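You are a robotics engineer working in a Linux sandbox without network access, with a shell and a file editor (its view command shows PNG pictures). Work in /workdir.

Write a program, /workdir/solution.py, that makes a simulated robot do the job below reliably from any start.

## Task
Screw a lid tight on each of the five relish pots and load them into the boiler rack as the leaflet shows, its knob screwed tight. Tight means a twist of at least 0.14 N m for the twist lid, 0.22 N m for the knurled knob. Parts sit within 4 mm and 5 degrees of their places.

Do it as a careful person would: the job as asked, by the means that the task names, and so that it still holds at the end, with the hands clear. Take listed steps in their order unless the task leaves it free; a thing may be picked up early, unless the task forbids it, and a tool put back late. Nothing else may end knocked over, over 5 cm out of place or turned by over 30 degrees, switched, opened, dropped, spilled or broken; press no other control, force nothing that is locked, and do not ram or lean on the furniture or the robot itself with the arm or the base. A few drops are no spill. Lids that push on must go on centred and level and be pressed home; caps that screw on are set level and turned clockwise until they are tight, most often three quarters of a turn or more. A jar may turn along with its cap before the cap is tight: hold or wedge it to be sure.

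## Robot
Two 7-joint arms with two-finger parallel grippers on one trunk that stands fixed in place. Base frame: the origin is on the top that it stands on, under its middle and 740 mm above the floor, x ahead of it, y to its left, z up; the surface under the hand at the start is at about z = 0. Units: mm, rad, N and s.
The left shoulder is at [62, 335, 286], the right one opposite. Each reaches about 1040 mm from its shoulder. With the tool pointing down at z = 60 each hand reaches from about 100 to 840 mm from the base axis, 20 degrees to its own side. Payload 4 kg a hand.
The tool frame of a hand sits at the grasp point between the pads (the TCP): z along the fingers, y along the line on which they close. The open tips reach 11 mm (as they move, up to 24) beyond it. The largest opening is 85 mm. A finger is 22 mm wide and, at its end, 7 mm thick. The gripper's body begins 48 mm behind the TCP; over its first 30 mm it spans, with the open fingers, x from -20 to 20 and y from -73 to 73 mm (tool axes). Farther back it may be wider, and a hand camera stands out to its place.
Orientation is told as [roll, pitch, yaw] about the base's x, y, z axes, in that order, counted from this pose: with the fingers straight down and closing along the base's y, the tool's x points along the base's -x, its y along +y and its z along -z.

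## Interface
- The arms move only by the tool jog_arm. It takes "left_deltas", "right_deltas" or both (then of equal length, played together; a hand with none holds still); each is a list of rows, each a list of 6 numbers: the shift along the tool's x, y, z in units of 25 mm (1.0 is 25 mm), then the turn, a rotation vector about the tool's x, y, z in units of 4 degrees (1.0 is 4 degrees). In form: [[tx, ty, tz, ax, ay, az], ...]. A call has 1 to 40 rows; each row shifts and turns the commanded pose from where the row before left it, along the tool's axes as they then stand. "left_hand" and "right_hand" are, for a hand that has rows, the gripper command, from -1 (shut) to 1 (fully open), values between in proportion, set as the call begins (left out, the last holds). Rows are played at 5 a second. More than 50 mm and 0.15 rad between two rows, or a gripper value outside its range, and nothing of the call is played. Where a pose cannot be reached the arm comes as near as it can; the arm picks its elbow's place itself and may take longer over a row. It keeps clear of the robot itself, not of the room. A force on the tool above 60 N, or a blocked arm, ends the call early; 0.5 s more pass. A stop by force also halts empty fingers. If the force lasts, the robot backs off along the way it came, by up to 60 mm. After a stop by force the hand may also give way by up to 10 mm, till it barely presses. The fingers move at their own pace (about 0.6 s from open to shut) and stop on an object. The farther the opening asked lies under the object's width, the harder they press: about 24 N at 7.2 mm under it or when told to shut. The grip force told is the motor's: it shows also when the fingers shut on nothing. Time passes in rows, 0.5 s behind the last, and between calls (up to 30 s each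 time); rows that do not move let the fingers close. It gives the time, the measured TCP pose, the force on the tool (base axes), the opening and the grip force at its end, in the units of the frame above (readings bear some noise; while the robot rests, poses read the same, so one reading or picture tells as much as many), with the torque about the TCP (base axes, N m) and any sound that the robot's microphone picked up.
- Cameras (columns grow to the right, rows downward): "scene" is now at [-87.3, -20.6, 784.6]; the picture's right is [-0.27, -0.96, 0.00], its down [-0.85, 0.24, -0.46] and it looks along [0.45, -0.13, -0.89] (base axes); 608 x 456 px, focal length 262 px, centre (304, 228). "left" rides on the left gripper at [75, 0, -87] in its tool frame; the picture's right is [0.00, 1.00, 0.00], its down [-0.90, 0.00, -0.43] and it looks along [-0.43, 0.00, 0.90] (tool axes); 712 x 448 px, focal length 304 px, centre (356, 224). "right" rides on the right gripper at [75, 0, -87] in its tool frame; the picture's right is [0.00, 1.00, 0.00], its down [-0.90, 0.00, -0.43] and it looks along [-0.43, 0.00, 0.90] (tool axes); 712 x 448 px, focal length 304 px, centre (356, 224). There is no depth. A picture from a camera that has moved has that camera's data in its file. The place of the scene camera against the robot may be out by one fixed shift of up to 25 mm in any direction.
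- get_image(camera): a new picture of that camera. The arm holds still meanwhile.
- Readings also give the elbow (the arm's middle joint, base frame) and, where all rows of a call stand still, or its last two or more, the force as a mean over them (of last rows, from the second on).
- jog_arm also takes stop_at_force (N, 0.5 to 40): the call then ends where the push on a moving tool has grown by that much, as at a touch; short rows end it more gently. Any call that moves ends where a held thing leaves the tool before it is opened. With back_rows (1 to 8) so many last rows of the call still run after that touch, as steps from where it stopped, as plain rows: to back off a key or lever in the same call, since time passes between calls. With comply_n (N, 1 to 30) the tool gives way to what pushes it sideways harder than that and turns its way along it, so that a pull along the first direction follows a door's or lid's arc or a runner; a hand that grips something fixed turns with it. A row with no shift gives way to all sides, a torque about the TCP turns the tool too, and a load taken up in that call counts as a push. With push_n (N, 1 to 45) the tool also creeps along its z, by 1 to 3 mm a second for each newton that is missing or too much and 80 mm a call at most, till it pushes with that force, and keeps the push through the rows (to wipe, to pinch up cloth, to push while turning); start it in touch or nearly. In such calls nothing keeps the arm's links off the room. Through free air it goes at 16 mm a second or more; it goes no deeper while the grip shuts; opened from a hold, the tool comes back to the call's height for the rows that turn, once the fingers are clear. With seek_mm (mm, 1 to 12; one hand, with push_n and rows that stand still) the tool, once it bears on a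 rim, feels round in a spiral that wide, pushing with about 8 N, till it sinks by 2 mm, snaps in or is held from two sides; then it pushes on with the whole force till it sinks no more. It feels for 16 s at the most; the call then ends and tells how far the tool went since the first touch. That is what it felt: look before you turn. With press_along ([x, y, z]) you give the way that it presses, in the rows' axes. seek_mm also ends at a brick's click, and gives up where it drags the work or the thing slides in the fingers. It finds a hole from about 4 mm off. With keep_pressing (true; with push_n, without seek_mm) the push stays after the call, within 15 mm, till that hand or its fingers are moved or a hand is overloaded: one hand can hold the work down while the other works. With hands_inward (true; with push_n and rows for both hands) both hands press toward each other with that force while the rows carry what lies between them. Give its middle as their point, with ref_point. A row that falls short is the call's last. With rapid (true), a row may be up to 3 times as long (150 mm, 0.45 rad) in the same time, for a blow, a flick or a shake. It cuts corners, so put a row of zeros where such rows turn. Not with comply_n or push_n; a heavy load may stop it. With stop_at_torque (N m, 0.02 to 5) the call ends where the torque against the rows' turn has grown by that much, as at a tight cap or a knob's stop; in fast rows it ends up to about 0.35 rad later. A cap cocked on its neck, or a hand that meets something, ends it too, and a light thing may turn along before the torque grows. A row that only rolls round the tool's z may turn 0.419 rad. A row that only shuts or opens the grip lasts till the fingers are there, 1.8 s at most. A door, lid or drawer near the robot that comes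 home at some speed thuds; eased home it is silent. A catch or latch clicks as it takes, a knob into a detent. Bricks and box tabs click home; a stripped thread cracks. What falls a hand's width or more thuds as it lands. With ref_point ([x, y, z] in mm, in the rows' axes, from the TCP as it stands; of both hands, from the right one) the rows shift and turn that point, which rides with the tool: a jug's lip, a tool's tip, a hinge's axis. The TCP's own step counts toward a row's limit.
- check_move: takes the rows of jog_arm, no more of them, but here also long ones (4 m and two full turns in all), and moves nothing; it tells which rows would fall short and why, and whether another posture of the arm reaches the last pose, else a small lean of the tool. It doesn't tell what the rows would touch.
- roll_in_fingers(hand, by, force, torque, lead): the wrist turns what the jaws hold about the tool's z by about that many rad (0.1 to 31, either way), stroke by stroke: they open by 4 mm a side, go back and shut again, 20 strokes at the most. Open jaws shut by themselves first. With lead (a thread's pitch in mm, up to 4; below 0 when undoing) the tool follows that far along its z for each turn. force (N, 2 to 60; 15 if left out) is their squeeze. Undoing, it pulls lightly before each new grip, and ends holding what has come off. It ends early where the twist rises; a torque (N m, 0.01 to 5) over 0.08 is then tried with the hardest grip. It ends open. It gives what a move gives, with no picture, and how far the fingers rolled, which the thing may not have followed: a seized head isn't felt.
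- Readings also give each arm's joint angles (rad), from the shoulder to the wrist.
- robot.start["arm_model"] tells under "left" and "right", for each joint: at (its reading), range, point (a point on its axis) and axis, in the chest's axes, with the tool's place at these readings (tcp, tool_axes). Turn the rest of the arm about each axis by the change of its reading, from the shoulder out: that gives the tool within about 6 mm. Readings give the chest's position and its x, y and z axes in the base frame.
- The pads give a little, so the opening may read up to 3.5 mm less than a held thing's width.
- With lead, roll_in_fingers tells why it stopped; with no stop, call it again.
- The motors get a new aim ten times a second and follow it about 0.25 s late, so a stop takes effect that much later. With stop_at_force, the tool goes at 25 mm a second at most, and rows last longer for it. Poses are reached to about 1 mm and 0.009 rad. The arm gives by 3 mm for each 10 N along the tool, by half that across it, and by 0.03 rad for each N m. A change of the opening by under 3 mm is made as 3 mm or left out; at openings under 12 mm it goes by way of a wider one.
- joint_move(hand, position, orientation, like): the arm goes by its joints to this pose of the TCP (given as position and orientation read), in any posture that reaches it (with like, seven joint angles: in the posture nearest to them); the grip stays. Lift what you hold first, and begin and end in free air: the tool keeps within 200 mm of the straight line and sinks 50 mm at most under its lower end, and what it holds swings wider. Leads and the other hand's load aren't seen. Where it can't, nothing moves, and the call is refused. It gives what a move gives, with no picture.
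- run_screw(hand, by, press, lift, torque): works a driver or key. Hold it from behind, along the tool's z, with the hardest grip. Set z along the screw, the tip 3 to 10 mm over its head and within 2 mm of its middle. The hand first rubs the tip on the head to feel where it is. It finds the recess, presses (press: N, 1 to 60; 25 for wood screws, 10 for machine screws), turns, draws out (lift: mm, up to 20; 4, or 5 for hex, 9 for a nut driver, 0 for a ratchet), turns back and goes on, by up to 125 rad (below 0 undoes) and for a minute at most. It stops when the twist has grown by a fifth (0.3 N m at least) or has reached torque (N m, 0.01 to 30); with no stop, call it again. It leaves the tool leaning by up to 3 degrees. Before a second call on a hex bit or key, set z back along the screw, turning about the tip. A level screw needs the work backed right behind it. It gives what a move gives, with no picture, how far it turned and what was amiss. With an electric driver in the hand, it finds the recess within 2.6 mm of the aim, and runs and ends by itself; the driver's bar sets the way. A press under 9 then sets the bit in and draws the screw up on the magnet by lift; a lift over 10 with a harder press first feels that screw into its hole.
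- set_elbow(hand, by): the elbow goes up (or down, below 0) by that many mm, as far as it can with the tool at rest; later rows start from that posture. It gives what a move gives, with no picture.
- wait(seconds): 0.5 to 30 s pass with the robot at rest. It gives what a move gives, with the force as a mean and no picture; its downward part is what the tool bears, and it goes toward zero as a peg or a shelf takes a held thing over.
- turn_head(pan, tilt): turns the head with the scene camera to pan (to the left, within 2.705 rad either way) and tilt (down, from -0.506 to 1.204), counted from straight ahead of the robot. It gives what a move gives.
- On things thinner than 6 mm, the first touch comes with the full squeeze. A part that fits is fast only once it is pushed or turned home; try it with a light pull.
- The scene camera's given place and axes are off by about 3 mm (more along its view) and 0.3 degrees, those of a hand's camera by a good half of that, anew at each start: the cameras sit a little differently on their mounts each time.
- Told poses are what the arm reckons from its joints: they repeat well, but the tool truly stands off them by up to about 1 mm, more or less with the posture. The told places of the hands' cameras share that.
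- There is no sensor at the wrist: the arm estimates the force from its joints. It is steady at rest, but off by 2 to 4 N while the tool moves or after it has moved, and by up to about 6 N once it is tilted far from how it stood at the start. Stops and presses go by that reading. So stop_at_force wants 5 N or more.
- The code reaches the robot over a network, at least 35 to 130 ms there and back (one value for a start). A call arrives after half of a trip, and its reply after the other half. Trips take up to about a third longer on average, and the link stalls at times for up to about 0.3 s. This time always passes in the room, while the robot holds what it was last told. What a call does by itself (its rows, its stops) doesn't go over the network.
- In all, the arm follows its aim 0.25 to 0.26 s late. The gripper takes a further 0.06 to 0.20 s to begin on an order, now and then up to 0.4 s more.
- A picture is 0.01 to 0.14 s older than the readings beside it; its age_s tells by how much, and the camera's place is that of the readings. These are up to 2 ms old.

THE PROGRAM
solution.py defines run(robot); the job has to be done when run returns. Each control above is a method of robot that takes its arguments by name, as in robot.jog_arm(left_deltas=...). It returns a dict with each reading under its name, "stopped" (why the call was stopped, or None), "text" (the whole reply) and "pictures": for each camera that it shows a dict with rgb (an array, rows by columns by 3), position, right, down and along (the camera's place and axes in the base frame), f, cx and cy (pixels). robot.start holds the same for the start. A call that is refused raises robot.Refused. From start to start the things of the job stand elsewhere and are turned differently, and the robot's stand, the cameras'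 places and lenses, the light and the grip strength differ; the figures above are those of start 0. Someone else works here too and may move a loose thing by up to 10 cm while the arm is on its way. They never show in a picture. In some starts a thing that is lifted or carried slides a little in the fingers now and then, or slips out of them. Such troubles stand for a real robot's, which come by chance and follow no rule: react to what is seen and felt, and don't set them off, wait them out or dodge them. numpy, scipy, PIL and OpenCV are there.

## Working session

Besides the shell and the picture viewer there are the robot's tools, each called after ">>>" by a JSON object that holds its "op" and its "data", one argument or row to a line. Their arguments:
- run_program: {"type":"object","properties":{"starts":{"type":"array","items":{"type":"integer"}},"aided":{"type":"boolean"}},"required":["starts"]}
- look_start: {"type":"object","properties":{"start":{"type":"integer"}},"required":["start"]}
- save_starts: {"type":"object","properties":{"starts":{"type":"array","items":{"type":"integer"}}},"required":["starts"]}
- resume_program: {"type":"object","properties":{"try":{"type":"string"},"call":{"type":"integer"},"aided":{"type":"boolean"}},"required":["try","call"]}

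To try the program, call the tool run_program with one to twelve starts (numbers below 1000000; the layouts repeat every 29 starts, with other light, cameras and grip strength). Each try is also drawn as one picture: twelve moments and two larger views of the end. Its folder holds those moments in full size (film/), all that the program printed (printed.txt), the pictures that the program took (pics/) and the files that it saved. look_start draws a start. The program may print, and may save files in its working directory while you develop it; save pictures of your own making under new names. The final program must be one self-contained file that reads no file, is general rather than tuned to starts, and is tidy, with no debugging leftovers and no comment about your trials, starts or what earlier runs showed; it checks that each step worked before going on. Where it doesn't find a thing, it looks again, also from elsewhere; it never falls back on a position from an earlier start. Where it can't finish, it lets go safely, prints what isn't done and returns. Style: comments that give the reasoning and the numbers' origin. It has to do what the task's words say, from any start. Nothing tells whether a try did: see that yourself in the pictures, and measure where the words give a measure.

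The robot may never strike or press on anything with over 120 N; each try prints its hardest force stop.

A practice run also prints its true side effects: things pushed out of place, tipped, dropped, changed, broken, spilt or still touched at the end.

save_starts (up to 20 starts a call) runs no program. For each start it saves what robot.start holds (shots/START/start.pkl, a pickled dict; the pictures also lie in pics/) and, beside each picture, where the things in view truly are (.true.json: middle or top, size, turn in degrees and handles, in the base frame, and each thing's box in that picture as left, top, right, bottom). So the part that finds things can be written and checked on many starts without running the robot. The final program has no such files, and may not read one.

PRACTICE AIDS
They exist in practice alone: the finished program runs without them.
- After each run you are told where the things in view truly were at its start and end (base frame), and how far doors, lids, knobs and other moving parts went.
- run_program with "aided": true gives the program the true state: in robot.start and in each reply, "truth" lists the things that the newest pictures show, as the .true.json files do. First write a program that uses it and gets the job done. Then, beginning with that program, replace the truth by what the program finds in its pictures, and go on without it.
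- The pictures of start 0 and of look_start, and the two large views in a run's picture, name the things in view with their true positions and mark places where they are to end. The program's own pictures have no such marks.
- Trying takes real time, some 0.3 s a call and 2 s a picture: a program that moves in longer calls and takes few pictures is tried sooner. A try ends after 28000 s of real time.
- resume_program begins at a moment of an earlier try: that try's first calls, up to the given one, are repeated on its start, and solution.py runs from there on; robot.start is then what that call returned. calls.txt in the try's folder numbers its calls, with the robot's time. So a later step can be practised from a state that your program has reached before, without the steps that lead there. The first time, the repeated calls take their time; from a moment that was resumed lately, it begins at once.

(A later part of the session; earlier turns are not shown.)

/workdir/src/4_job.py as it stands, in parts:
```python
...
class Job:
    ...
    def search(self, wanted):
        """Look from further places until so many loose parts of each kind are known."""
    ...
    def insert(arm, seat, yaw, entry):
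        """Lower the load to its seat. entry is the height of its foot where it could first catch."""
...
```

```bash
cd /workdir; sed -n '/^26[0-9] /,/^346 /p' runs/028_start140/log.txt | cut -c1-260 | sed -e 's/tighten_lid\///; s/q \[[^]]*\]//' | head -95
```

```text
260 PIC left lift_out/look_at_rack/look
    RACK True [0.44, 0.43] moved [0.2, -0.6] err [0.8, -2.9, 0.0] yaw -2.0 tilt 0.0
    MEAS closed pot True like 3.15 moved [0.2, -0.4] err [-0.1, -1.0, -0.0] yaw 1.0 tilt 0.0
261 451.9 l  lift_out/go dz88 a-0  [440.8, -20.3, 101.1] F [0.3, -0.5, 0.0] Tz 0.06 w 60.4 0.1    P(441,-19,4 y1 t0) L(441,-19,63 y-32 t0)
262 453.8 l  lift_out/take_hold/feel dz24 a-0 {'stop_at_force': 7} [440.8, -20.4, 77.3] F [-0.5, -1.7, -1.6] Tz 0.0 w 60.4 0.1    P(441,-19,4 y1 t0) L(441,-19,63 y-32 t0)
263 455.5 l  lift_out/take_hold/grip dz0 a0 {'left_hand': -1.0} [441.5, -19.8, 77.8] F [2.5, -1.1, 1.4] Tz -0.01 w 52.4 28.8    P(441,-19,4 y1 t1) L(441,-19,63 y-32 t1)
264 457.4 l  lift_out/go dz-40 a-0  [441.6, -20.5, 117.0] F [-1.4, -0.9, -3.2] Tz -0.06 w 52.4 28.3    P(441,-20,43 y1 t0) L(441,-20,103 y-32 t0)
265 459.2 l  lift_out/go dz-98 a-0  [441.8, -20.2, 215.0] F [0.4, -0.4, -3.2] Tz -0.07 w 52.4 28.7    
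===== tightening a lid call 265 real 809 cpu 32
267 464.9 l  travel/take_way dz-18 a-142  [450.1, 208.0, 232.0] F [-0.2, -1.2, -2.3] Tz -0.01 other [-0.5, -0.5, 0.5] -0.15 w 52.4 29.0    P(449,207,158 y144 t1) L(450,207,218 y110 t1)
268 PIC left look
    LOAD closed pot True slid [0.0, 0.0, 0.0] err [1.1, 1.0, 0.2] yaw 144.0 tilt 1.0
269 466.3 l  go dz-1 a-0  [451.2, 208.6, 233.4] F [-1.5, -1.3, -2.7] Tz 0.01 other [-0.5, -0.3, 0.5] -0.15 w 52.4 28.9    P(450,208,159 y144 t0) L(451,208,219 y110 t0)
271 472.3 r  take_way dz201 a-53  [397.9, 134.6, 189.8] F [-3.8, -3.2, -1.3] Tz -0.18 other [-1.5, -1.3, -2.7] 0.01 w 84.8 0.1    
272 474.9 r  go dz85 a-0  [447.9, 202.9, 182.8] F [-3.6, -0.4, -1.4] Tz -0.49 other [-1.5, -1.3, -2.8] 0.01 w 84.8 0.1    P(450,208,159 y144 t0) L(451,208,219 y110 t0)
273 476.7 r  twist_lid/grip dz0 a0 {'right_hand': -1.0} [447.3, 202.9, 183.1] F [-6.3, -1.1, -1.1] Tz -0.4 other [1.7, -1.1, -3.4] -0.13 w 53.6 28.6    P(451,207,160 y144 t0) L(451,207,219 y110 t0)
274 477.5 l  twist_lid/spin dz0 a3  [451.4, 208.3, 233.2] F [2.5, -1.9, -2.6] Tz 0.12 other [-7.2, -0.8, -1.0] -0.67 w 52.4 28.1    P(451,207,159 y143 t0) L(451,207,219 y108 t0)
275 478.2 l  twist_lid/spin dz0 a3  [451.3, 208.7, 233.8] F [2.3, -3.2, -2.9] Tz 0.14 other [-7.0, -1.7, -1.4] -0.53 w 52.4 28.6    P(451,208,160 y143 t0) L(451,208,219 y105 t0)
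276 479.0 l  twist_lid/spin dz0 a3  [451.5, 208.4, 233.7] F [2.8, -1.7, -3.3] Tz 0.21 other [-5.4, -2.9, -1.0] -0.27 w 52.4 28.5    P(451,208,160 y143 t0) L(451,207,219 y102 t0)
277 479.7 l  twist_lid/spin dz0 a3  [451.3, 208.5, 233.4] F [2.7, -2.3, -2.9] Tz 0.17 other [-6.4, -2.3, -0.4] -0.44 w 52.4 29.1    P(451,208,160 y143 t0) L(451,207,219 y99 t0)
278 480.5 l  twist_lid/spin dz0 a3  [451.5, 208.5, 233.3] F [2.9, -3.0, -2.8] Tz 0.22 other [-5.7, -0.8, -1.1] -0.47 w 52.4 28.1    P(451,208,160 y143 t0) L(451,207,219 y96 t0)
279 481.2 l  twist_lid/spin dz0 a3  [451.5, 208.3, 233.7] F [3.2, -1.9, -3.9] Tz 0.17 other [-6.6, -1.6, -0.4] -0.55 w 52.4 28.6    P(451,207,160 y143 t0) L(451,207,219 y94 t0)
280 482.0 l  twist_lid/spin dz0 a3  [451.5, 208.4, 233.6] F [2.5, -1.0, -4.0] Tz 0.26 other [-7.6, -0.6, -0.6] -0.71 w 52.4 29.3    P(451,208,160 y143 t0) L(451,207,219 y91 t0)
281 482.7 l  twist_lid/spin dz0 a3  [451.5, 208.2, 233.9] F [2.1, -1.3, -3.6] Tz 0.17 other [-6.6, -0.7, -1.1] -0.54 w 52.0 27.8    P(451,208,160 y143 t0) L(451,208,219 y92 t0)
282 483.5 l  twist_lid/spin dz0 a3  [451.8, 208.4, 233.7] F [1.8, -1.4, -3.3] Tz 0.46 other [-8.8, -1.1, -0.6] -0.89 w 51.6 27.6    P(451,207,160 y143 t0) L(451,207,219 y91 t0)
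283 484.2 l  twist_lid/spin dz0 a3  [452.2, 208.1, 233.4] F [2.3, -1.8, -3.5] Tz 0.63 other [-8.8, -1.0, -0.6] -1.03 w 51.6 27.8    P(451,207,159 y142 t0) L(451,207,219 y91 t0)
284 485.0 l  twist_lid/spin dz0 a3  [451.8, 208.1, 233.5] F [2.4, -3.4, -4.1] Tz 0.74 other [-7.7, -1.5, 0.2] -0.98 w 52.0 27.7    P(451,207,159 y141 t0) L(451,207,219 y89 t0)
285 485.7 l  twist_lid/spin dz0 a3  [451.7, 207.7, 233.9] F [2.5, -2.2, -3.8] Tz 0.69 other [-6.6, -1.2, 0.1] -0.77 w 52.0 28.3    P(451,206,159 y139 t1) L(450,206,219 y87 t1)
286 486.5 l  twist_lid/spin dz0 a3  [451.4, 207.5, 233.5] F [1.8, -3.8, -2.5] Tz 0.48 other [-6.2, -0.6, -0.9] -0.67 w 52.4 28.9    P(451,206,159 y139 t1) L(450,206,218 y88 t1)
287 487.2 l  twist_lid/spin dz0 a3  [451.0, 207.6, 233.9] F [2.9, -3.9, -2.8] Tz 0.41 other [-5.1, -0.2, -1.2] -0.55 w 52.4 28.7    P(450,207,159 y139 t1) L(450,206,218 y88 t1)
288 488.0 l  twist_lid/spin dz0 a3  [450.9, 208.0, 233.6] F [2.6, -2.7, -1.5] Tz 0.26 other [-5.2, 0.2, -0.3] -0.5 w 52.4 28.6    P(450,207,159 y140 t1) L(449,207,218 y88 t1)
289 488.7 l  twist_lid/spin dz0 a3  [450.7, 207.7, 233.4] F [0.9, -3.4, -1.4] Tz 0.11 other [-6.1, 0.0, -0.3] -0.45 w 52.0 27.6    P(450,207,159 y140 t1) L(449,207,218 y88 t1)
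290 489.5 l  twist_lid/spin dz0 a3  [451.8, 207.5, 233.5] F [2.9, -4.0, -2.1] Tz 0.33 other [-5.6, -0.1, -1.6] -0.49 w 51.6 27.5    P(450,207,159 y140 t1) L(450,206,218 y88 t1)
291 490.2 l  twist_lid/spin dz0 a3  [452.0, 207.9, 234.0] F [3.4, -4.7, -2.4] Tz 0.49 other [-7.3, 1.1, -0.7] -0.82 w 51.6 27.0    P(450,207,159 y139 t1) L(450,207,218 y88 t1)
292 491.0 l  twist_lid/spin dz0 a3  [452.3, 207.4, 233.8] F [2.9, -3.6, -1.5] Tz 0.76 other [-6.1, 2.4, -0.8] -0.97 w 51.6 27.4    P(450,206,159 y138 t1) L(450,206,218 y87 t1)
293 491.7 l  twist_lid/spin dz0 a3  [451.4, 207.2, 233.9] F [2.1, -4.1, -1.6] Tz 0.42 other [-6.5, 1.7, -2.1] -0.72 w 52.0 28.0    P(449,206,159 y135 t1) L(449,206,218 y84 t1)
294 493.7 l  twist_lid/grip dz0 a0 {'left_hand': 0.41} [451.5, 206.9, 234.3] F [0.1, -1.1, -0.3] Tz -0.1 other [-3.1, -1.5, -1.7] -0.2 w 60.8 0.1    P(450,205,159 y136 t1) L(450,205,218 y85 t1)
295 495.1 l  twist_lid/spin dz0 a-60  [450.0, 208.1, 233.4] F [-1.5, -0.9, -0.7] Tz 0.01 other [-3.1, -1.8, -2.1] -0.18 w 60.8 0.1    P(450,205,159 y136 t1) L(449,205,218 y85 t1)
296 496.8 l  twist_lid/grip dz0 a0 {'left_hand': -1.0} [450.3, 208.2, 233.6] F [-1.6, -0.7, 0.7] Tz 0.02 other [-3.1, -1.9, -0.5] -0.35 w 52.4 29.1    P(450,205,159 y136 t1) L(450,205,218 y85 t1)
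297 497.5 l  twist_lid/spin dz0 a3  [450.5, 208.4, 233.6] F [-1.2, -1.0, -1.1] Tz 0.34 other [-3.5, -2.7, -0.4] -0.54 w 52.4 28.7    P(450,205,159 y136 t1) L(450,205,218 y84 t1)
298 498.3 l  twist_lid/spin dz0 a3  [450.5, 208.6, 233.6] F [-0.7, -1.2, -1.1] Tz 0.34 other [-3.8, -2.6, -0.7] -0.48 w 52.4 28.1    P(450,205,159 y136 t1) L(450,205,218 y84 t1)
299 499.0 l  twist_lid/spin dz0 a3  [450.8, 208.1, 233.7] F [-0.3, -3.5, -1.0] Tz 0.44 other [-4.0, -0.1, -1.0] -0.72 w 52.0 27.4    P(450,205,159 y136 t1) L(450,205,218 y84 t1)
300 499.8 l  twist_lid/spin dz0 a3  [451.3, 208.2, 233.3] F [0.2, -2.2, -0.6] Tz 0.46 other [-4.1, -1.2, -0.9] -0.8 w 51.6 26.9    P(450,205,158 y135 t1) L(450,204,217 y84 t1)
301 500.5 l  twist_lid/spin dz0 a3  [451.4, 208.3, 233.0] F [0.1, -1.4, -0.4] Tz 0.52 other [-4.3, -1.3, -0.8] -0.87 w 51.6 26.7    P(450,205,158 y134 t1) L(450,204,217 y82 t1)
302 501.2 l  twist_lid/spin dz0 a3  [451.3, 208.4, 233.0] F [0.6, -4.0, 0.1] Tz 0.68 other [-4.2, -0.3, -1.0] -0.94 w 51.6 26.7    P(450,204,158 y132 t1) L(449,204,217 y81 t1)
303 502.0 l  twist_lid/spin dz0 a3  [451.1, 208.8, 233.3] F [1.3, -0.9, -1.1] Tz 0.66 other [-6.4, -1.3, -1.7] -0.94 w 52.0 27.9    P(449,204,159 y132 t1) L(449,204,218 y80 t1)
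304 502.8 l  twist_lid/spin dz0 a3  [451.3, 208.2, 233.4] F [-0.2, -1.3, -0.1] Tz 0.42 other [-5.4, -0.8, -1.0] -0.73 w 52.4 28.7    P(449,204,159 y132 t1) L(449,204,218 y81 t1)
305 503.5 l  twist_lid/spin dz0 a3  [451.5, 208.1, 233.2] F [0.9, -2.2, -0.3] Tz 0.26 other [-5.4, -0.1, -0.8] -0.65 w 52.4 29.2    P(449,204,159 y132 t1) L(449,204,218 y81 t1)
306 504.3 l  twist_lid/spin dz0 a3  [451.1, 207.5, 232.8] F [0.6, -2.8, -1.7] Tz 0.34 other [-5.3, 0.9, -1.2] -0.61 w 52.4 28.1    P(449,204,159 y133 t1) L(448,204,218 y81 t1)
307 505.0 l  twist_lid/spin dz0 a3  [450.7, 207.7, 232.8] F [1.9, -3.2, -0.9] Tz 0.24 other [-5.3, 0.1, -1.2] -0.31 w 52.0 27.4    P(448,205,159 y133 t1) L(448,204,218 y81 t1)
308 505.8 l  twist_lid/spin dz0 a3  [451.3, 208.4, 233.2] F [3.0, -3.1, -0.6] Tz 0.54 other [-6.2, -0.6, -1.7] -0.49 w 51.6 26.7    P(448,205,159 y133 t1) L(448,204,218 y81 t1)
309 506.5 l  twist_lid/spin dz0 a3  [452.3, 208.8, 233.5] F [3.5, -2.5, -0.1] Tz 0.72 other [-7.5, -0.8, -0.6] -0.7 w 51.6 26.5    P(448,204,159 y132 t1) L(448,204,218 y81 t1)
310 507.3 l  twist_lid/spin dz0 a3  [452.6, 208.7, 233.8] F [4.5, -2.1, -1.6] Tz 0.7 other [-8.4, -0.9, -0.1] -0.8 w 52.0 27.4    P(448,204,159 y131 t1) L(447,204,218 y80 t1)
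311 508.0 l  twist_lid/spin dz0 a3  [452.6, 209.5, 234.1] F [6.6, -0.8, -0.3] Tz 0.69 other [-9.9, -1.3, -0.9] -0.77 w 52.0 27.7    P(447,204,159 y131 t2) L(446,204,218 y80 t2)
312 508.8 l  twist_lid/spin dz0 a3  [453.6, 209.2, 233.8] F [6.2, -1.6, -0.1] Tz 0.58 other [-10.5, -1.0, -0.8] -0.84 w 52.4 27.7    P(447,204,159 y131 t2) L(446,203,218 y80 t2)
313 509.5 l  twist_lid/spin dz0 a3  [454.1, 210.0, 233.9] F [6.1, 0.8, -0.9] Tz 0.18 other [-11.5, -3.8, -0.8] -0.49 w 52.4 27.9    P(446,204,159 y131 t2) L(445,204,218 y80 t2)
314 510.3 l  twist_lid/spin dz0 a3  [454.5, 209.8, 233.9] F [8.2, 0.6, -0.4] Tz 0.31 other [-12.8, -3.0, -0.6] -0.64 w 52.0 26.5    P(444,204,159 y132 t2) L(443,203,217 y80 t2)
315 511.0 l  twist_lid/spin dz0 a3  [455.3, 210.1, 234.3] F [7.9, -0.5, -0.6] Tz 0.51 other [-14.6, -2.1, -0.5] -0.92 w 51.6 25.2    P(444,204,159 y131 t2) L(443,204,218 y80 t2)
316 511.8 l  twist_lid/spin dz0 a3  [455.2, 209.9, 234.4] F [8.6, -0.7, -0.6] Tz 0.65 other [-15.1, -2.4, -1.0] -0.91 w 51.6 25.8    P(443,204,158 y131 t3) L(442,203,217 y79 t3)
317 514.0 l  twist_lid/grip dz0 a0 {'left_hand': 0.41} [458.0, 210.0, 234.4] F [-0.3, -1.7, -1.0] Tz -0.05 other [-4.3, -2.0, 0.3] -0.27 w 60.4 0.0    P(449,204,158 y131 t3) L(448,202,217 y80 t3)
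318 515.3 l  twist_lid/spin dz0 a-60  [450.9, 207.5, 233.3] F [-0.7, -1.4, -0.6] Tz -0.06 other [-3.3, -2.2, 0.2] -0.16 w 60.4 0.1    P(449,204,158 y131 t3) L(448,202,216 y80 t3)
319 517.1 l  twist_lid/grip dz0 a0 {'left_hand': -1.0} [450.3, 207.7, 233.4] F [-4.5, -1.0, 0.5] Tz -0.07 other [-0.9, -4.2, -0.4] -0.07 w 52.4 28.0    P(450,203,158 y131 t3) L(449,202,216 y80 t3)
320 517.9 l  twist_lid/spin dz0 a3  [450.1, 208.7, 233.6] F [-3.1, -0.7, 0.2] Tz 0.47 other [-2.1, -2.6, -1.2] -0.7 w 52.4 28.6    P(450,204,158 y131 t3) L(449,202,217 y79 t3)
321 518.6 l  twist_lid/spin dz0 a3  [450.3, 208.2, 233.3] F [-2.9, -0.8, -0.7] Tz 0.4 other [-1.8, -3.8, -1.4] -0.55 w 52.4 29.1    P(450,203,158 y131 t3) L(449,202,217 y79 t3)
322 519.4 l  twist_lid/spin dz0 a3  [450.4, 208.2, 233.2] F [-3.1, -1.5, -1.4] Tz 0.32 other [-1.9, -3.2, -2.0] -0.54 w 52.4 29.3    P(449,204,158 y131 t3) L(449,202,217 y79 t3)
323 520.1 l  twist_lid/spin dz0 a3  [450.2, 208.1, 233.2] F [-2.5, -1.1, -1.0] Tz 0.21 other [-2.1, -2.6, -1.8] -0.4 w 52.0 28.0    P(449,204,158 y131 t3) L(448,203,217 y80 t3)
324 520.9 l  twist_lid/spin dz0 a3  [450.6, 208.3, 233.2] F [-2.8, -0.3, -0.2] Tz 0.4 other [-2.3, -2.6, -0.7] -0.65 w 51.6 27.1    P(449,204,158 y131 t3) L(448,203,217 y79 t3)
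325 521.6 l  twist_lid/spin dz0 a3  [450.8, 208.0, 233.3] F [-1.8, -0.3, -0.8] Tz 0.6 other [-2.9, -3.1, -1.5] -0.83 w 51.6 26.9    P(449,203,158 y130 t3) L(448,202,217 y79 t3)
326 522.4 l  twist_lid/spin dz0 a3  [450.9, 209.0, 233.6] F [0.3, 0.4, -0.5] Tz 0.68 other [-4.7, -3.4, -3.0] -1.03 w 52.0 26.7    P(449,203,158 y130 t3) L(448,202,217 y79 t3)
327 523.2 l  twist_lid/spin dz0 a3  [451.3, 209.2, 233.3] F [0.9, 1.3, 0.3] Tz 0.66 other [-6.0, -5.6, -1.0] -0.94 w 52.4 28.4    P(448,202,158 y130 t3) L(447,201,216 y79 t3)
328 523.9 l  twist_lid/spin dz0 a3  [451.8, 210.0, 233.5] F [2.1, 2.0, -0.3] Tz 0.63 other [-6.6, -6.5, -1.1] -0.79 w 52.4 27.8    P(447,202,158 y130 t3) L(446,201,216 y79 t3)
329 524.7 l  twist_lid/spin dz0 a3  [452.5, 210.6, 233.5] F [3.4, 3.4, -0.5] Tz 0.35 other [-7.3, -8.1, -1.5] -0.49 w 52.0 27.5    P(447,202,157 y131 t4) L(445,201,216 y79 t4)
330 525.4 l  twist_lid/spin dz0 a3  [452.7, 210.7, 233.4] F [5.2, 2.9, -0.9] Tz 0.37 other [-7.7, -7.9, -1.2] -0.52 w 52.0 26.0    P(446,202,157 y131 t4) L(444,200,215 y79 t4)
331 526.2 l  twist_lid/spin dz0 a3  [453.6, 210.7, 233.8] F [4.0, 4.0, -0.8] Tz 0.47 other [-9.3, -8.1, -0.6] -0.7 w 51.6 26.1    P(445,202,157 y130 t5) L(444,200,215 y79 t5)
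332 526.9 l  twist_lid/spin dz0 a3  [453.6, 210.8, 233.7] F [4.3, 3.5, 0.0] Tz 0.48 other [-10.1, -8.2, 0.0] -0.75 w 51.6 25.4    P(445,202,156 y130 t5) L(443,200,215 y78 t5)
333 527.7 l  twist_lid/spin dz0 a3  [454.1, 210.6, 233.9] F [4.4, 3.6, -0.6] Tz 0.1 other [-10.5, -5.9, -1.4] -0.49 w 50.4 23.2    P(443,202,155 y131 t8) L(441,199,213 y79 t8)
334 528.9 l  twist_lid/spin dz0 a3  [454.1, 210.9, 233.8] F [7.0, 1.9, -0.4] Tz 0.19 other [-11.3, -5.3, -1.3] -0.44 w 49.2 24.6    P(442,202,154 y131 t9) L(439,198,212 y79 t9)
335 529.7 l  twist_lid/spin dz0 a3  [454.4, 211.0, 233.8] F [9.0, 0.8, -0.2] Tz 0.32 other [-12.6, -5.5, -1.3] -0.58 w 48.8 23.4    P(441,202,154 y131 t10) L(438,198,211 y79 t10)
336 531.4 l  twist_lid/spin dz0 a3  [456.7, 208.2, 237.6] F [0.1, -1.1, -1.6] Tz 0.05 other [-3.9, -2.1, -1.6] -0.43 w 0.0 23.9  STOP stopped in row 1 (left hand): the held thing left the tool; the commanded p
337 532.2 l  twist_lid/spin dz0 a3  [457.2, 208.7, 238.2] F [-1.0, -0.6, -0.1] Tz -0.02 other [-4.2, -2.7, -1.1] -0.42 w 0.0 23.5    
338 533.0 l  twist_lid/spin dz0 a3  [457.4, 208.9, 237.6] F [-0.6, -0.2, -0.9] Tz -0.05 other [-4.3, -2.7, -1.1] -0.42 w 0.0 23.5    
339 533.7 l  twist_lid/spin dz0 a3  [457.3, 208.5, 237.4] F [0.0, -1.6, 1.2] Tz -0.09 other [-4.3, -2.8, -1.2] -0.43 w 0.0 23.4    
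340 535.0 r  grip dz0 a0 {'right_hand': 1.0} [439.2, 204.7, 177.3] F [-4.0, -3.0, -1.4] Tz -0.47 other [-0.1, -1.5, 1.2] -0.09 w 84.8 0.1   ['heard: thud'] 
341 536.6 r  go dz-85 a0  [389.2, 135.4, 185.8] F [-4.5, -1.2, -1.2] Tz -0.53 other [-0.1, -1.5, 1.2] -0.09 w 84.8 0.1    
343 543.0 r  park/take_way dz-175 a54  [406.1, -490.9, 398.8] F [0.7, -1.0, 0.9] Tz -0.06 other [-0.1, -1.7, 1.1] -0.1 w 84.8 0.2    
===== seating a pot call 343 real 990 cpu 33
345 547.1 l  seat_pot/bring/travel/take_way dz28 a82  [440.8, -20.0, 209.4] F [0.3, -1.4, -1.9] Tz 0.01 w 0.0 23.7    
346 PIC left seat_pot/bring/look_at_rack/look
```

```bash
cd /workdir; cat > dev/tw.py <<'E'
import re,glob,numpy as np
def wrap(a): return (a+180)%360-180
EP=[]
for r in sorted(glob.glob('runs/0[23]*')):
    try: L=open(r+'/log.txt').read().split('\n')
    except Exception: continue
    ep=None;prev=None
    for l in L:
        m=re.match(r'(\d+) [\d.]+ ([lr]) (.*?) dz\S+ a(\S+) (.*?)(\[.*?\]) F (\[.*?\]) Tz (\S+) other (\[.*?\]) (\S+) w (\S+) (\S+)',l)
        if not m: continue
        P=re.search(r'P\(\S+ y(\S+) t(\d+)\)',l); Ld=re.search(r'L\(\S+ y(\S+) t',l)
        d=dict(n=int(m[1]),h=m[2],who=m[3].split('/')[-1],full=m[3],a=float(m[4]),F=np.array(eval(m[7])),T=float(m[8]),oF=np.array(eval(m[9])),oT=float(m[10]),w=float(m[11]),g=float(m[12]),rel=wrap(int(Ld[1])-int(P[1])) if P and Ld else None,tilt=int(P[2]) if P else None)
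        if 'twist_lid' in d['full']:
            if ep is None: ep=dict(run=r[5:],before=prev,grip=d,steps=[]); EP.append(ep)
            else: ep['steps'].append(d)
        elif ep is not None: ep['after']=d; ep=None
        prev=d
EP=[e for e in EP if e['steps'] and all(abs(s['a'])<4 or s['a']<-50 for s in e['steps']) and 'after' in e and e['grip']['rel'] is not None]
if __name__=='__main__':
    print(len(EP))
    free=[];top=[]
    for e in EP:
        S=[s for s in e['steps'] if s['rel'] is not None and s['a']>1]
        if not S: continue
        end=S[-1]['rel']; s0,o0=e['before']['T'],e['before']['oT']; s1,o1=e['grip']['T'],e['grip']['oT']
        f=[(s0-s['oT'],s1-s['oT'],s['T']-o0,s['T']-o1) for s in S if wrap(s['rel']-end)>3]
        t=[(s0-s['oT'],s1-s['oT'],s['T']-o0,s['T']-o1) for s in S if wrap(s['rel']-end)<=3]
        free+=f; top.append(t)
        if len(S)>16 or len(t)>5: print(e['run'],e['grip']['n'],len(S),len(t),'g',S[0]['g'],'h',[round(x[0],1) for x in t[:12]],'o',[round(x[2],1) for x in t[:12]])
    f=np.array(free); print(len(f))
    for name,w in dict(h0=[1,0,0,0],h1=[0,1,0,0],o0=[0,0,1,0],o1=[0,0,0,1],s0=[.5,0,.5,0],s1=[0,.5,0,.5],all=[.25]*4).items():
        print(name,'free',np.percentile(f@w,[1,25,50,75,95,99,100]).round(2),'top',np.percentile([max(np.array(t)@w) for t in top],[0,1,5,25,50]).round(2))
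E
python dev/tw.py; cat dev/lidrel.py | head -30
```

```text
113
026_start117 276 38 31 g 28.5 h [0.1, 0.3, 0.5, 0.4, 0.3, 0.3, 0.0, -0.1, 0.1, 0.2, 0.1, 0.1] o [0.3, 0.4, 0.7, 0.5, 0.4, 0.3, 0.2, 0.1, 0.3, 0.5, 0.5, 0.4]
026_start117 494 13 9 g 28.6 h [0.3, 0.5, 0.5, 0.5, 0.3, 0.1, 0.4, 0.4, 0.6] o [0.2, 0.4, 0.4, 0.3, 0.3, 0.0, 0.4, 0.5, 0.6]
026_start119 209 21 16 g 26.5 h [0.3, 0.4, 0.6, 0.4, 0.3, 0.3, 0.2, 0.1, 0.3, 0.5, 0.5, 0.4] o [0.4, 0.5, 0.6, 0.5, 0.4, 0.3, 0.1, -0.0, 0.2, 0.5, 0.4, 0.3]
026_start121 202 13 8 g 39.6 h [0.2, 0.4, 0.5, 0.3, 0.3, 0.5, 0.6, 0.6] o [0.2, 0.4, 0.6, 0.4, 0.2, 0.5, 0.7, 1.0]
026_start121 412 22 16 g 39.6 h [-0.0, 0.1, 0.6, 0.5, 0.4, 0.2, 0.1, 0.0, 0.3, 0.4, 0.5, 0.2] o [0.1, 0.2, 0.7, 0.8, 0.7, 0.6, 0.5, 0.2, 0.5, 0.7, 0.8, 0.7]
026_start122 316 11 6 g 36.7 h [0.3, 0.6, 0.3, 0.4, 0.6, 0.8] o [0.3, 0.5, 0.5, 0.6, 0.8, 0.9]
026_start123 462 12 6 g 34.0 h [0.2, 0.5, 0.5, 0.4, 0.3, 0.6] o [0.5, 0.8, 0.8, 0.6, 0.4, 0.6]
026_start124 301 17 12 g 35.8 h [0.1, 0.2, 0.2, 0.6, 0.6, 0.5, 0.4, 0.3, -0.1, 0.3, 0.5, 0.7] o [0.3, 0.4, 0.7, 1.0, 1.0, 0.8, 0.5, 0.4, 0.1, 0.3, 0.5, 0.8]
026_start125 249 12 7 g 24.7 h [0.3, 0.5, 0.4, 0.3, 0.1, 0.5, 0.6] o [0.1, 0.3, 0.2, 0.1, 0.0, 0.2, 0.5]
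026_start125 311 22 17 g 24.2 h [0.3, 0.3, 0.4, 0.5, 0.3, 0.2, 0.2, 0.2, 0.0, 0.3, 0.5, 0.4] o [0.3, 0.3, 0.5, 0.7, 0.5, 0.6, 0.3, 0.3, 0.3, 0.4, 0.5, 0.6]
026_start129 197 25 18 g 23.8 h [0.3, 0.2, 0.3, 0.3, 0.5, 0.4, 0.3, 0.2, 0.2, 0.2, 0.3, 0.5] o [0.3, 0.2, 0.3, 0.5, 0.7, 0.6, 0.5, 0.3, 0.3, 0.1, 0.3, 0.5]
026_start129 272 14 10 g 23.8 h [0.3, 0.3, 0.6, 0.4, 0.3, 0.4, 0.2, 0.4, 0.6, 0.7] o [0.3, 0.2, 0.5, 0.3, 0.3, 0.3, 0.0, 0.3, 0.6, 0.8]
026_start129 340 60 56 g 23.4 h [0.2, 0.1, 0.2, 0.2, 0.2, 0.1, -0.1, 0.3, 0.4, 0.5, 0.3, 0.3] o [0.4, 0.3, 0.7, 0.5, 0.4, 0.3, 0.1, 0.4, 0.6, 0.5, 0.5, 0.6]
026_start129 464 56 5 g 23.9 h [0.4, 0.4, 0.5, 0.5, 0.7] o [0.4, 0.4, 0.5, 0.6, 0.6]
026_start129 577 29 25 g 23.9 h [0.2, 0.2, 0.3, 0.4, 0.6, 0.4, 0.3, 0.2, 0.1, -0.0, 0.2, 0.6] o [0.1, 0.1, 0.3, 0.4, 0.3, 0.5, 0.4, 0.3, 0.2, 0.1, 0.4, 0.6]
026_start130 313 14 11 g 26.7 h [0.2, 0.3, 0.4, 0.6, 0.5, 0.4, 0.3, 0.3, 0.2, 0.4, 0.7] o [0.1, 0.0, 0.5, 0.6, 0.5, 0.4, 0.2, 0.1, -0.0, 0.2, 0.7]
026_start130 375 15 10 g 27.1 h [0.0, 0.1, 0.5, 0.5, 0.4, 0.4, 0.2, 0.2, 0.5, 0.7] o [0.5, 0.3, 0.7, 0.6, 0.7, 0.4, 0.3, 0.2, 0.7, 0.9]
026_start131 280 12 8 g 22.7 h [0.3, 0.4, 0.3, 0.1, 0.2, 0.2, 0.4, 0.7] o [0.1, 0.3, 0.2, 0.2, 0.1, -0.1, 0.1, 0.3]
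026_start131 345 9 6 g 22.8 h [0.2, 0.3, 0.4, 0.5, 0.5, 0.7] o [0.2, 0.2, 0.4, 0.4, 0.3, 0.7]
026_start131 486 35 30 g 22.8 h [0.3, 0.5, 0.4, 0.4, 0.4, 0.2, 0.2, 0.3, 0.5, 0.6, 0.4, 0.3] o [0.2, 0.4, 0.5, 0.4, 0.2, 0.1, 0.0, 0.1, 0.4, 0.6, 0.3, 0.3]
028_start133 205 11 6 g 37.6 h [0.4, 0.5, 0.5, 0.4, 0.5, 0.8] o [0.3, 0.5, 0.4, 0.3, 0.7, 0.8]
028_start133 329 11 6 g 37.6 h [0.0, 0.3, 0.2, -0.0, 0.3, 0.7] o [0.4, 0.5, 0.6, 0.3, 0.7, 0.7]
028_start133 388 10 6 g 37.7 h [0.1, 0.4, 0.2, 0.5, 0.6, 0.8] o [0.1, 0.1, 0.1, 0.3, 0.5, 0.6]
028_start134 305 12 6 g 37.9 h [0.4, 0.6, 0.5, 0.4, 0.6, 0.8] o [0.1, 0.6, 0.2, 0.0, 0.3, 0.4]
028_start135 322 53 48 g 28.4 h [0.0, 0.0, 0.2, 0.1, -0.1, 0.3, 0.4, 0.4, 0.3, 0.1, 0.0, -0.1] o [0.5, 0.5, 0.6, 0.5, 0.3, 0.6, 0.8, 0.9, 0.7, 0.6, 0.4, 0.2]
028_start136 188 20 17 g 21.8 h [0.3, 0.3, 0.5, 0.4, 0.3, 0.2, 0.2, 0.4, 0.5, 0.4, 0.4, 0.3] o [0.2, 0.0, 0.3, 0.3, 0.1, 0.1, 0.1, 0.2, 0.5, 0.4, 0.2, 0.3]
028_start136 258 26 20 g 21.5 h [0.2, 0.2, 0.4, 0.5, 0.5, 0.3, 0.3, 0.4, 0.3, 0.3, 0.2, 0.2] o [0.1, 0.1, 0.3, 0.4, 0.4, 0.4, 0.4, 0.4, 0.3, 0.4, 0.2, 0.1]
028_start136 340 17 12 g 21.9 h [0.3, 0.3, 0.3, 0.6, 0.5, 0.5, 0.4, 0.4, 0.0, 0.1, 0.5, 0.7] o [0.2, 0.4, 0.4, 0.5, 0.5, 0.4, 0.2, 0.2, 0.1, -0.0, 0.4, 0.6]
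028_start136 413 60 55 g 21.4 h [0.1, 0.3, 0.5, 0.1, 0.1, 0.0, -0.0, -0.2, 0.3, 0.5, 0.4, 0.3] o [0.1, 0.3, 0.4, 0.3, 0.3, 0.2, 0.1, 0.0, 0.3, 0.4, 0.3, 0.2]
028_start137 203 12 6 g 23.8 h [0.2, 0.3, 0.2, 0.1, 0.5, 0.6] o [0.3, 0.4, 0.2, 0.1, 0.5, 0.6]
028_start137 265 12 7 g 24.2 h [0.4, 0.4, 0.5, 0.5, 0.4, 0.3, 0.6] o [0.2, 0.2, 0.4, 0.3, 0.3, 0.1, 0.4]
028_start137 330 14 8 g 23.8 h [0.3, 0.5, 0.5, 0.4, 0.4, 0.3, 0.2, 0.6] o [0.2, 0.5, 0.3, 0.3, 0.2, 0.1, -0.0, 0.4]
028_start137 410 36 31 g 23.6 h [0.3, 0.2, 0.3, 0.4, 0.3, 0.3, 0.2, 0.1, 0.0, 0.2, 0.5, 0.4] o [0.3, 0.3, 0.6, 0.5, 0.5, 0.4, 0.3, 0.3, 0.3, 0.6, 0.7, 0.7]
028_start140 211 12 7 g 28.8 h [0.2, 0.1, 0.0, -0.0, 0.1, 0.5, 0.7] o [0.3, 0.5, 0.2, 0.2, 0.3, 0.6, 0.8]
028_start140 273 56 51 g 28.1 h [0.1, 0.2, 0.1, 0.4, 0.5, 0.5, 0.3, 0.2, 0.1, 0.0, -0.0, 0.0] o [0.2, 0.2, 0.2, 0.5, 0.6, 0.7, 0.7, 0.5, 0.4, 0.2, 0.1, 0.3]
028_start140 519 20 16 g 28.8 h [0.2, 0.2, 0.4, 0.3, 0.2, 0.0, 0.2, 0.4, 0.5, 0.4, 0.3, 0.4] o [0.4, 0.4, 0.6, 0.6, 0.4, 0.3, 0.7, 0.8, 0.9, 0.9, 0.8, 0.7]
028_start141 292 60 55 g 30.9 h [0.1, 0.5, 0.5, 0.4, 0.3, 0.2, 0.1, -0.0, 0.2, 0.4, 0.3, 0.1] o [0.3, 0.6, 0.6, 0.5, 0.3, 0.3, 0.2, 0.1, 0.4, 0.6, 0.5, 0.4]
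028_start141 474 11 6 g 30.5 h [0.3, 0.3, 0.3, 0.4, 0.5, 0.6] o [0.3, 0.2, 0.5, 0.6, 0.5, 0.7]
028_start142 321 20 10 g 20.5 h [0.3, 0.5, 0.6, 0.4, 0.3, 0.3, 0.3, 0.4, 0.6, 0.7] o [0.2, 0.3, 0.5, 0.2, 0.4, 0.3, 0.2, 0.1, 0.2, 0.4]
028_start142 393 14 10 g 20.9 h [0.2, 0.3, 0.5, 0.5, 0.4, 0.3, 0.4, 0.3, 0.5, 0.8] o [0.3, 0.4, 0.4, 0.5, 0.3, 0.3, 0.2, 0.2, 0.3, 0.5]
028_start142 462 60 55 g 21.1 h [0.2, 0.1, 0.3, 0.3, 0.4, 0.4, 0.2, 0.1, 0.1, 0.0, -0.2, 0.2] o [0.1, 0.1, 0.4, 0.4, 0.3, 0.3, 0.3, 0.2, 0.0, 0.2, 0.1, 0.2]
028_start142 579 60 54 g 19.8 h [0.1, 0.2, 0.4, 0.2, 0.3, 0.2, 0.2, 0.1, 0.2, 0.3, 0.3, 0.2] o [0.4, 0.6, 0.6, 0.3, 0.4, 0.3, 0.2, 0.3, 0.5, 0.7, 0.5, 0.6]
028_start144 250 9 6 g 39.6 h [0.3, 0.4, 0.5, 0.3, 0.6, 0.9] o [0.2, 0.3, 0.4, 0.1, 0.5, 0.8]
651
h0 free [-0.09  0.1   0.2   0.29  0.42  0.5   0.56] top [0.46 0.5  0.59 0.64 0.7 ]
h1 free [-0.03  0.12  0.2   0.27  0.41  0.5   0.55] top [0.39 0.41 0.48 0.61 0.7 ]
o0 free [-0.06  0.1   0.18  0.25  0.37  0.47  0.57] top [0.26 0.26 0.39 0.51 0.66]
o1 free [-0.04  0.11  0.19  0.26  0.37  0.46  0.58] top [0.26 0.29 0.4  0.54 0.68]
s0 free [-0.01  0.11  0.19  0.26  0.36  0.42  0.5 ] top [0.44 0.45 0.49 0.59 0.68]
s1 free [-0.01  0.13  0.19  0.26  0.34  0.41  0.5 ] top [0.4  0.43 0.47 0.6  0.68]
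all free [0.   0.12 0.19 0.25 0.35 0.4  0.5 ] top [0.45 0.46 0.48 0.6  0.68]
import sys,re
for f in sys.argv[1:]:
    print(f); cur=None
    for l in open(f):
        if l.startswith('====='):
            if 'setting the lids' in l or 'disc' in l or 'end call' in l:
                if cur: print('  ',' '.join(cur[1]))
                cur=[None,[]]
            if 'disc' in l: break
        if cur is None: continue
        p=re.search(r'P\((-?\d+),(-?\d+),\d+ y(-?\d+) t(\d+)',l); q=re.search(r'L\((-?\d+),(-?\d+),(6\d|2\d\d) y(-?\d+)',l)
        if 'twist_lid/grip' in l: cur.append(prevT)
        m=re.search(r' Tz (\S+)',l)
        if m: prevT=float(m[1])
        if p and q:
            rel=int(p[3])-int(q[4])
            if cur[0] is None: cur[0]=rel; cur[1].append('g'+re.search(r' w \S+ (\S+)',l)[1])
            if 'set_lid/spin' in l: cur[1].append('%d |'%((rel-cur[0])%360))
            if 'twist_lid/spin' in l: cur[1].append('%d:%.2f'%((rel-cur[0])%360,cur[2]-float(re.search(r'other \[.*?\] (\S+)',l)[1])))
            if 'seat_pot/insert/feel' in l: cur[1].append('| tilt %s'%p[4])
            if 'seat_pot/leave/let' in l: cur[1].append('end %d'%((rel-cur[0])%360))
```

```bash
cd /workdir; cat > /tmp/t.py <<'E'
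import sys; sys.path.insert(0,'dev')
from tw import *
from collections import Counter
cf=Counter(); res=[]
for e in EP:
    S=[s for s in e['steps'] if s['rel'] is not None and s['a']>1][:20]
    A=[s for s in e['steps'] if s['rel'] is not None and s['a']>1]
    if not S: continue
    end=A[-1]['rel']; s0,o0=e['before']['T'],e['before']['oT']
    W=[];felt=0;out=None;nt=0
    for s in S:
        W.append(s['w']); rng=round(max(W)-min(W),1); fr=wrap(s['rel']-end)>3
        felt=max(felt,(s0-s['oT']+s['T']-o0)/2)
        if fr: cf[rng]+=1
        else: nt+=1
        if out is None and (felt>0.55 or (rng>0.7 and felt>0.35)): out=(nt,wrap(s['rel']-end),round(felt,2),rng)
    res.append(out)
    if out is None or out[0]<2 or out[0]>9 or out[1]>2: print(e['run'],e['grip']['n'],out,[(s['w'],wrap(s['rel']-end),round((s0-s['oT']+s['T']-o0)/2,2)) for s in S])
print(cf); print(Counter(o[0] for o in res if o), Counter(o[1] for o in res if o))
E
python /tmp/t.py | cut -c1-520
```

```text
026_start129 464 None [(51.5, 150, 0.04), (51.5, 147, 0.02), (51.5, 144, 0.04), (51.5, 141, 0.07), (51.5, 138, 0.09), (51.5, 135, 0.07), (51.5, 132, 0.06), (51.5, 129, 0.03), (51.5, 126, 0.02), (51.5, 123, 0.03), (51.5, 120, 0.03), (51.5, 117, 0.04), (51.5, 114, 0.03), (51.5, 111, 0.1), (51.5, 108, 0.02), (51.5, 105, -0.01), (51.5, 102, 0.05), (51.5, 99, 0.04), (51.5, 96, 0.1), (51.5, 93, 0.1)]
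026_start131 424 None [(51.5, 13, 0.17), (51.5, 10, 0.23), (51.5, 8, 0.21), (51.5, 5, 0.19), (51.5, 2, 0.1), (51.5, -1, 0.29), (51.5, 0, 0.48)]
028_start135 182 None [(51.8, 18, 0.31), (51.8, 15, 0.33), (51.8, 12, 0.27), (51.8, 9, 0.38), (51.8, 6, 0.34), (51.8, 3, 0.38), (51.8, 0, 0.38), (52.5, 0, 0.47)]
028_start135 448 None [(51.5, 39, 0.08), (51.5, 36, 0.1), (51.5, 33, 0.06), (51.5, 30, 0.06), (51.5, 27, 0.13), (51.5, 24, 0.03), (51.5, 21, 0.1), (51.5, 18, 0.09), (51.5, 15, 0.1), (51.5, 12, 0.19), (51.5, 9, 0.15), (51.5, 7, 0.17), (51.5, 3, 0.35), (51.5, 0, 0.49)]
028_start136 188 None [(52.1, 13, 0.14), (52.1, 9, 0.18), (52.1, 6, 0.21), (52.1, 3, 0.25), (52.1, 0, 0.15), (52.4, 0, 0.37), (52.4, 0, 0.32), (52.4, 1, 0.21), (52.4, 0, 0.16), (52.1, 0, 0.17), (51.7, 0, 0.3), (51.7, 0, 0.49), (52.1, 0, 0.42), (52.4, 1, 0.3), (52.4, 1, 0.3), (52.4, 0, 0.25), (52.4, 0, 0.18), (52.1, 0, 0.19), (51.7, 0, 0.46), (52.1, 0, 0.54)]
028_start136 258 None [(52.4, 15, 0.14), (52.4, 12, 0.21), (52.4, 10, 0.2), (52.1, 11, 0.11), (51.7, 9, 0.21), (51.7, 7, 0.2), (51.7, 3, 0.18), (51.7, 1, 0.15), (51.7, 0, 0.33), (51.7, 0, 0.43), (51.7, 0, 0.42), (52.1, 0, 0.33), (52.1, 0, 0.38), (52.1, 0, 0.36), (52.4, 0, 0.28), (52.4, 0, 0.34), (52.4, 0, 0.19), (52.4, 0, 0.14), (52.1, 0, -0.0), (51.7, 0, 0.29)]
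028_start136 340 (12, 0, 0.63, 0.7) [(51.7, 16, 0.19), (51.7, 13, 0.25), (51.7, 10, 0.24), (51.7, 7, 0.22), (51.7, 4, 0.26), (51.7, 1, 0.25), (51.7, 0, 0.33), (51.7, -1, 0.38), (51.7, 0, 0.54), (52.1, -1, 0.5), (52.4, -1, 0.46), (52.4, -1, 0.29), (52.4, -1, 0.29), (52.4, 0, 0.09), (52.1, 0, 0.03), (51.7, -1, 0.45), (51.7, 0, 0.63)]
028_start136 413 None [(51.7, 17, 0.02), (51.7, 14, 0.08), (51.7, 11, 0.08), (51.7, 8, 0.09), (51.7, 5, 0.12), (51.7, 2, 0.13), (51.7, 0, 0.29), (52.1, -1, 0.44), (52.4, 0, 0.2), (52.4, 0, 0.19), (52.4, 0, 0.12), (52.4, 0, 0.05), (52.1, -1, -0.07), (51.7, 0, 0.27), (51.7, -1, 0.44), (52.1, 0, 0.35), (52.4, 0, 0.28), (52.4, 0, 0.19), (52.4, 0, 0.14), (52.1, 0, 0.04)]
028_start140 605 None [(52.0, 19, 0.13), (52.0, 16, 0.17), (52.0, 13, 0.18), (52.0, 10, 0.21), (52.0, 7, 0.24), (52.0, 4, 0.26), (52.0, 1, 0.19), (52.0, 0, 0.49), (52.4, 0, 0.54)]
Counter({0.0: 606, 0.8: 4, 0.3: 3, 0.4: 3, 0.9: 2, 0.7: 2})
Counter({3: 36, 2: 28, 4: 18, 5: 7, 6: 7, 7: 4, 8: 4, 12: 1}) Counter({0: 83, -1: 11, 1: 11})
```

```bash
cd /workdir; sed -i 's/rng=round(max(W)-min(W),1)/rng=round(W[-1]-min(W),1)/; s/rng>0.7 and felt>0.35/rng>0.5 and felt>0.35/' /tmp/t.py; python /tmp/t.py | cut -c1-420
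```

```text
026_start123 388 None [(52.5, 17, 0.18), (52.5, 14, 0.22), (52.5, 11, 0.23), (52.5, 8, 0.21), (52.5, 5, 0.3), (52.5, 2, 0.21), (52.5, 0, 0.26), (52.5, 0, 0.45), (52.1, 0, 0.24), (51.4, 0, 0.54)]
026_start125 387 None [(52.4, 17, 0.11), (52.4, 14, 0.1), (52.0, 14, 0.07), (51.6, 12, 0.2), (51.6, 10, 0.12), (51.6, 6, 0.27), (51.6, 4, 0.23), (51.6, 1, 0.22), (51.6, 0, 0.44)]
026_start129 340 (10, 0, 0.52, 0.6) [(52.1, 15, 0.27), (52.1, 12, 0.37), (52.1, 9, 0.32), (52.1, 6, 0.42), (52.1, 3, 0.32), (52.1, 0, 0.23), (52.1, 0, 0.45), (52.4, 1, 0.37), (52.4, 1, 0.33), (52.4, 1, 0.23), (52.1, 1, 0.04), (51.5, 1, 0.35), (51.5, 1, 0.52), (52.1, 0, 0.48), (52.4, 1, 0.4), (52.4, 1, 0.46), (52.4, 1, 0.4), (52.4, 1, 0.32), (52.1, 0, 0.15), (51.5, 1, 0.41)]
026_start129 464 None [(51.5, 150, 0.04), (51.5, 147, 0.02), (51.5, 144, 0.04), (51.5, 141, 0.07), (51.5, 138, 0.09), (51.5, 135, 0.07), (51.5, 132, 0.06), (51.5, 129, 0.03), (51.5, 126, 0.02), (51.5, 123, 0.03), (51.5, 120, 0.03), (51.5, 117, 0.04), (51.5, 114, 0.03), (51.5, 111, 0.1), (51.5, 108, 0.02), (51.5, 105, -0.01), (51.5, 102, 0.05), (51.5, 99, 0.04), (51.5, 96, 0.1), (51.5, 93, 0.1)]
026_start131 280 None [(52.0, 13, 0.3), (52.0, 11, 0.29), (52.0, 8, 0.24), (52.0, 5, 0.31), (52.0, 2, 0.18), (52.0, -1, 0.31), (52.4, -1, 0.24), (52.4, -1, 0.17), (52.4, -1, 0.17), (52.0, -1, 0.07), (52.0, -1, 0.24), (51.5, 0, 0.53)]
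026_start131 424 None [(51.5, 13, 0.17), (51.5, 10, 0.23), (51.5, 8, 0.21), (51.5, 5, 0.19), (51.5, 2, 0.1), (51.5, -1, 0.29), (51.5, 0, 0.48)]
028_start135 448 None [(51.5, 39, 0.08), (51.5, 36, 0.1), (51.5, 33, 0.06), (51.5, 30, 0.06), (51.5, 27, 0.13), (51.5, 24, 0.03), (51.5, 21, 0.1), (51.5, 18, 0.09), (51.5, 15, 0.1), (51.5, 12, 0.19), (51.5, 9, 0.15), (51.5, 7, 0.17), (51.5, 3, 0.35), (51.5, 0, 0.49)]
028_start136 188 (11, 1, 0.49, 0.7) [(52.1, 13, 0.14), (52.1, 9, 0.18), (52.1, 6, 0.21), (52.1, 3, 0.25), (52.1, 0, 0.15), (52.4, 0, 0.37), (52.4, 0, 0.32), (52.4, 1, 0.21), (52.4, 0, 0.16), (52.1, 0, 0.17), (51.7, 0, 0.3), (51.7, 0, 0.49), (52.1, 0, 0.42), (52.4, 1, 0.3), (52.4, 1, 0.3), (52.4, 0, 0.25), (52.4, 0, 0.18), (52.1, 0, 0.19), (51.7, 0, 0.46), (52.1, 0, 0.54)]
028_start137 265 None [(52.4, 17, 0.29), (52.4, 14, 0.2), (52.4, 11, 0.24), (52.4, 8, 0.31), (52.4, 5, 0.34), (52.4, 2, 0.3), (52.4, -1, 0.28), (52.4, -1, 0.45), (52.4, -1, 0.39), (52.4, -1, 0.36), (52.1, 0, 0.21), (51.6, 0, 0.54)]
028_start137 330 None [(52.1, 18, 0.11), (52.1, 15, 0.14), (52.1, 12, 0.13), (52.1, 10, 0.24), (52.1, 7, 0.27), (52.1, 4, 0.22), (52.1, 1, 0.3), (52.1, 0, 0.51), (52.4, 0, 0.39), (52.4, 0, 0.35), (52.4, 0, 0.31), (52.4, 0, 0.2), (52.1, 0, 0.07), (51.6, 0, 0.52)]
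028_start140 458 None [(52.4, 16, 0.22), (52.4, 13, 0.26), (52.4, 10, 0.25), (52.4, 7, 0.3), (52.4, 4, 0.36), (52.4, 1, 0.39), (52.4, -1, 0.38), (52.0, -1, 0.3), (51.6, -1, 0.3), (51.6, 0, 0.47)]
028_start140 605 None [(52.0, 19, 0.13), (52.0, 16, 0.17), (52.0, 13, 0.18), (52.0, 10, 0.21), (52.0, 7, 0.24), (52.0, 4, 0.26), (52.0, 1, 0.19), (52.0, 0, 0.49), (52.4, 0, 0.54)]
Counter({0.0: 620})
Counter({3: 35, 2: 27, 4: 13, 5: 10, 6: 7, 7: 5, 9: 3, 10: 1, 11: 1, 8: 1}) Counter({0: 84, 1: 11, -1: 8})
```

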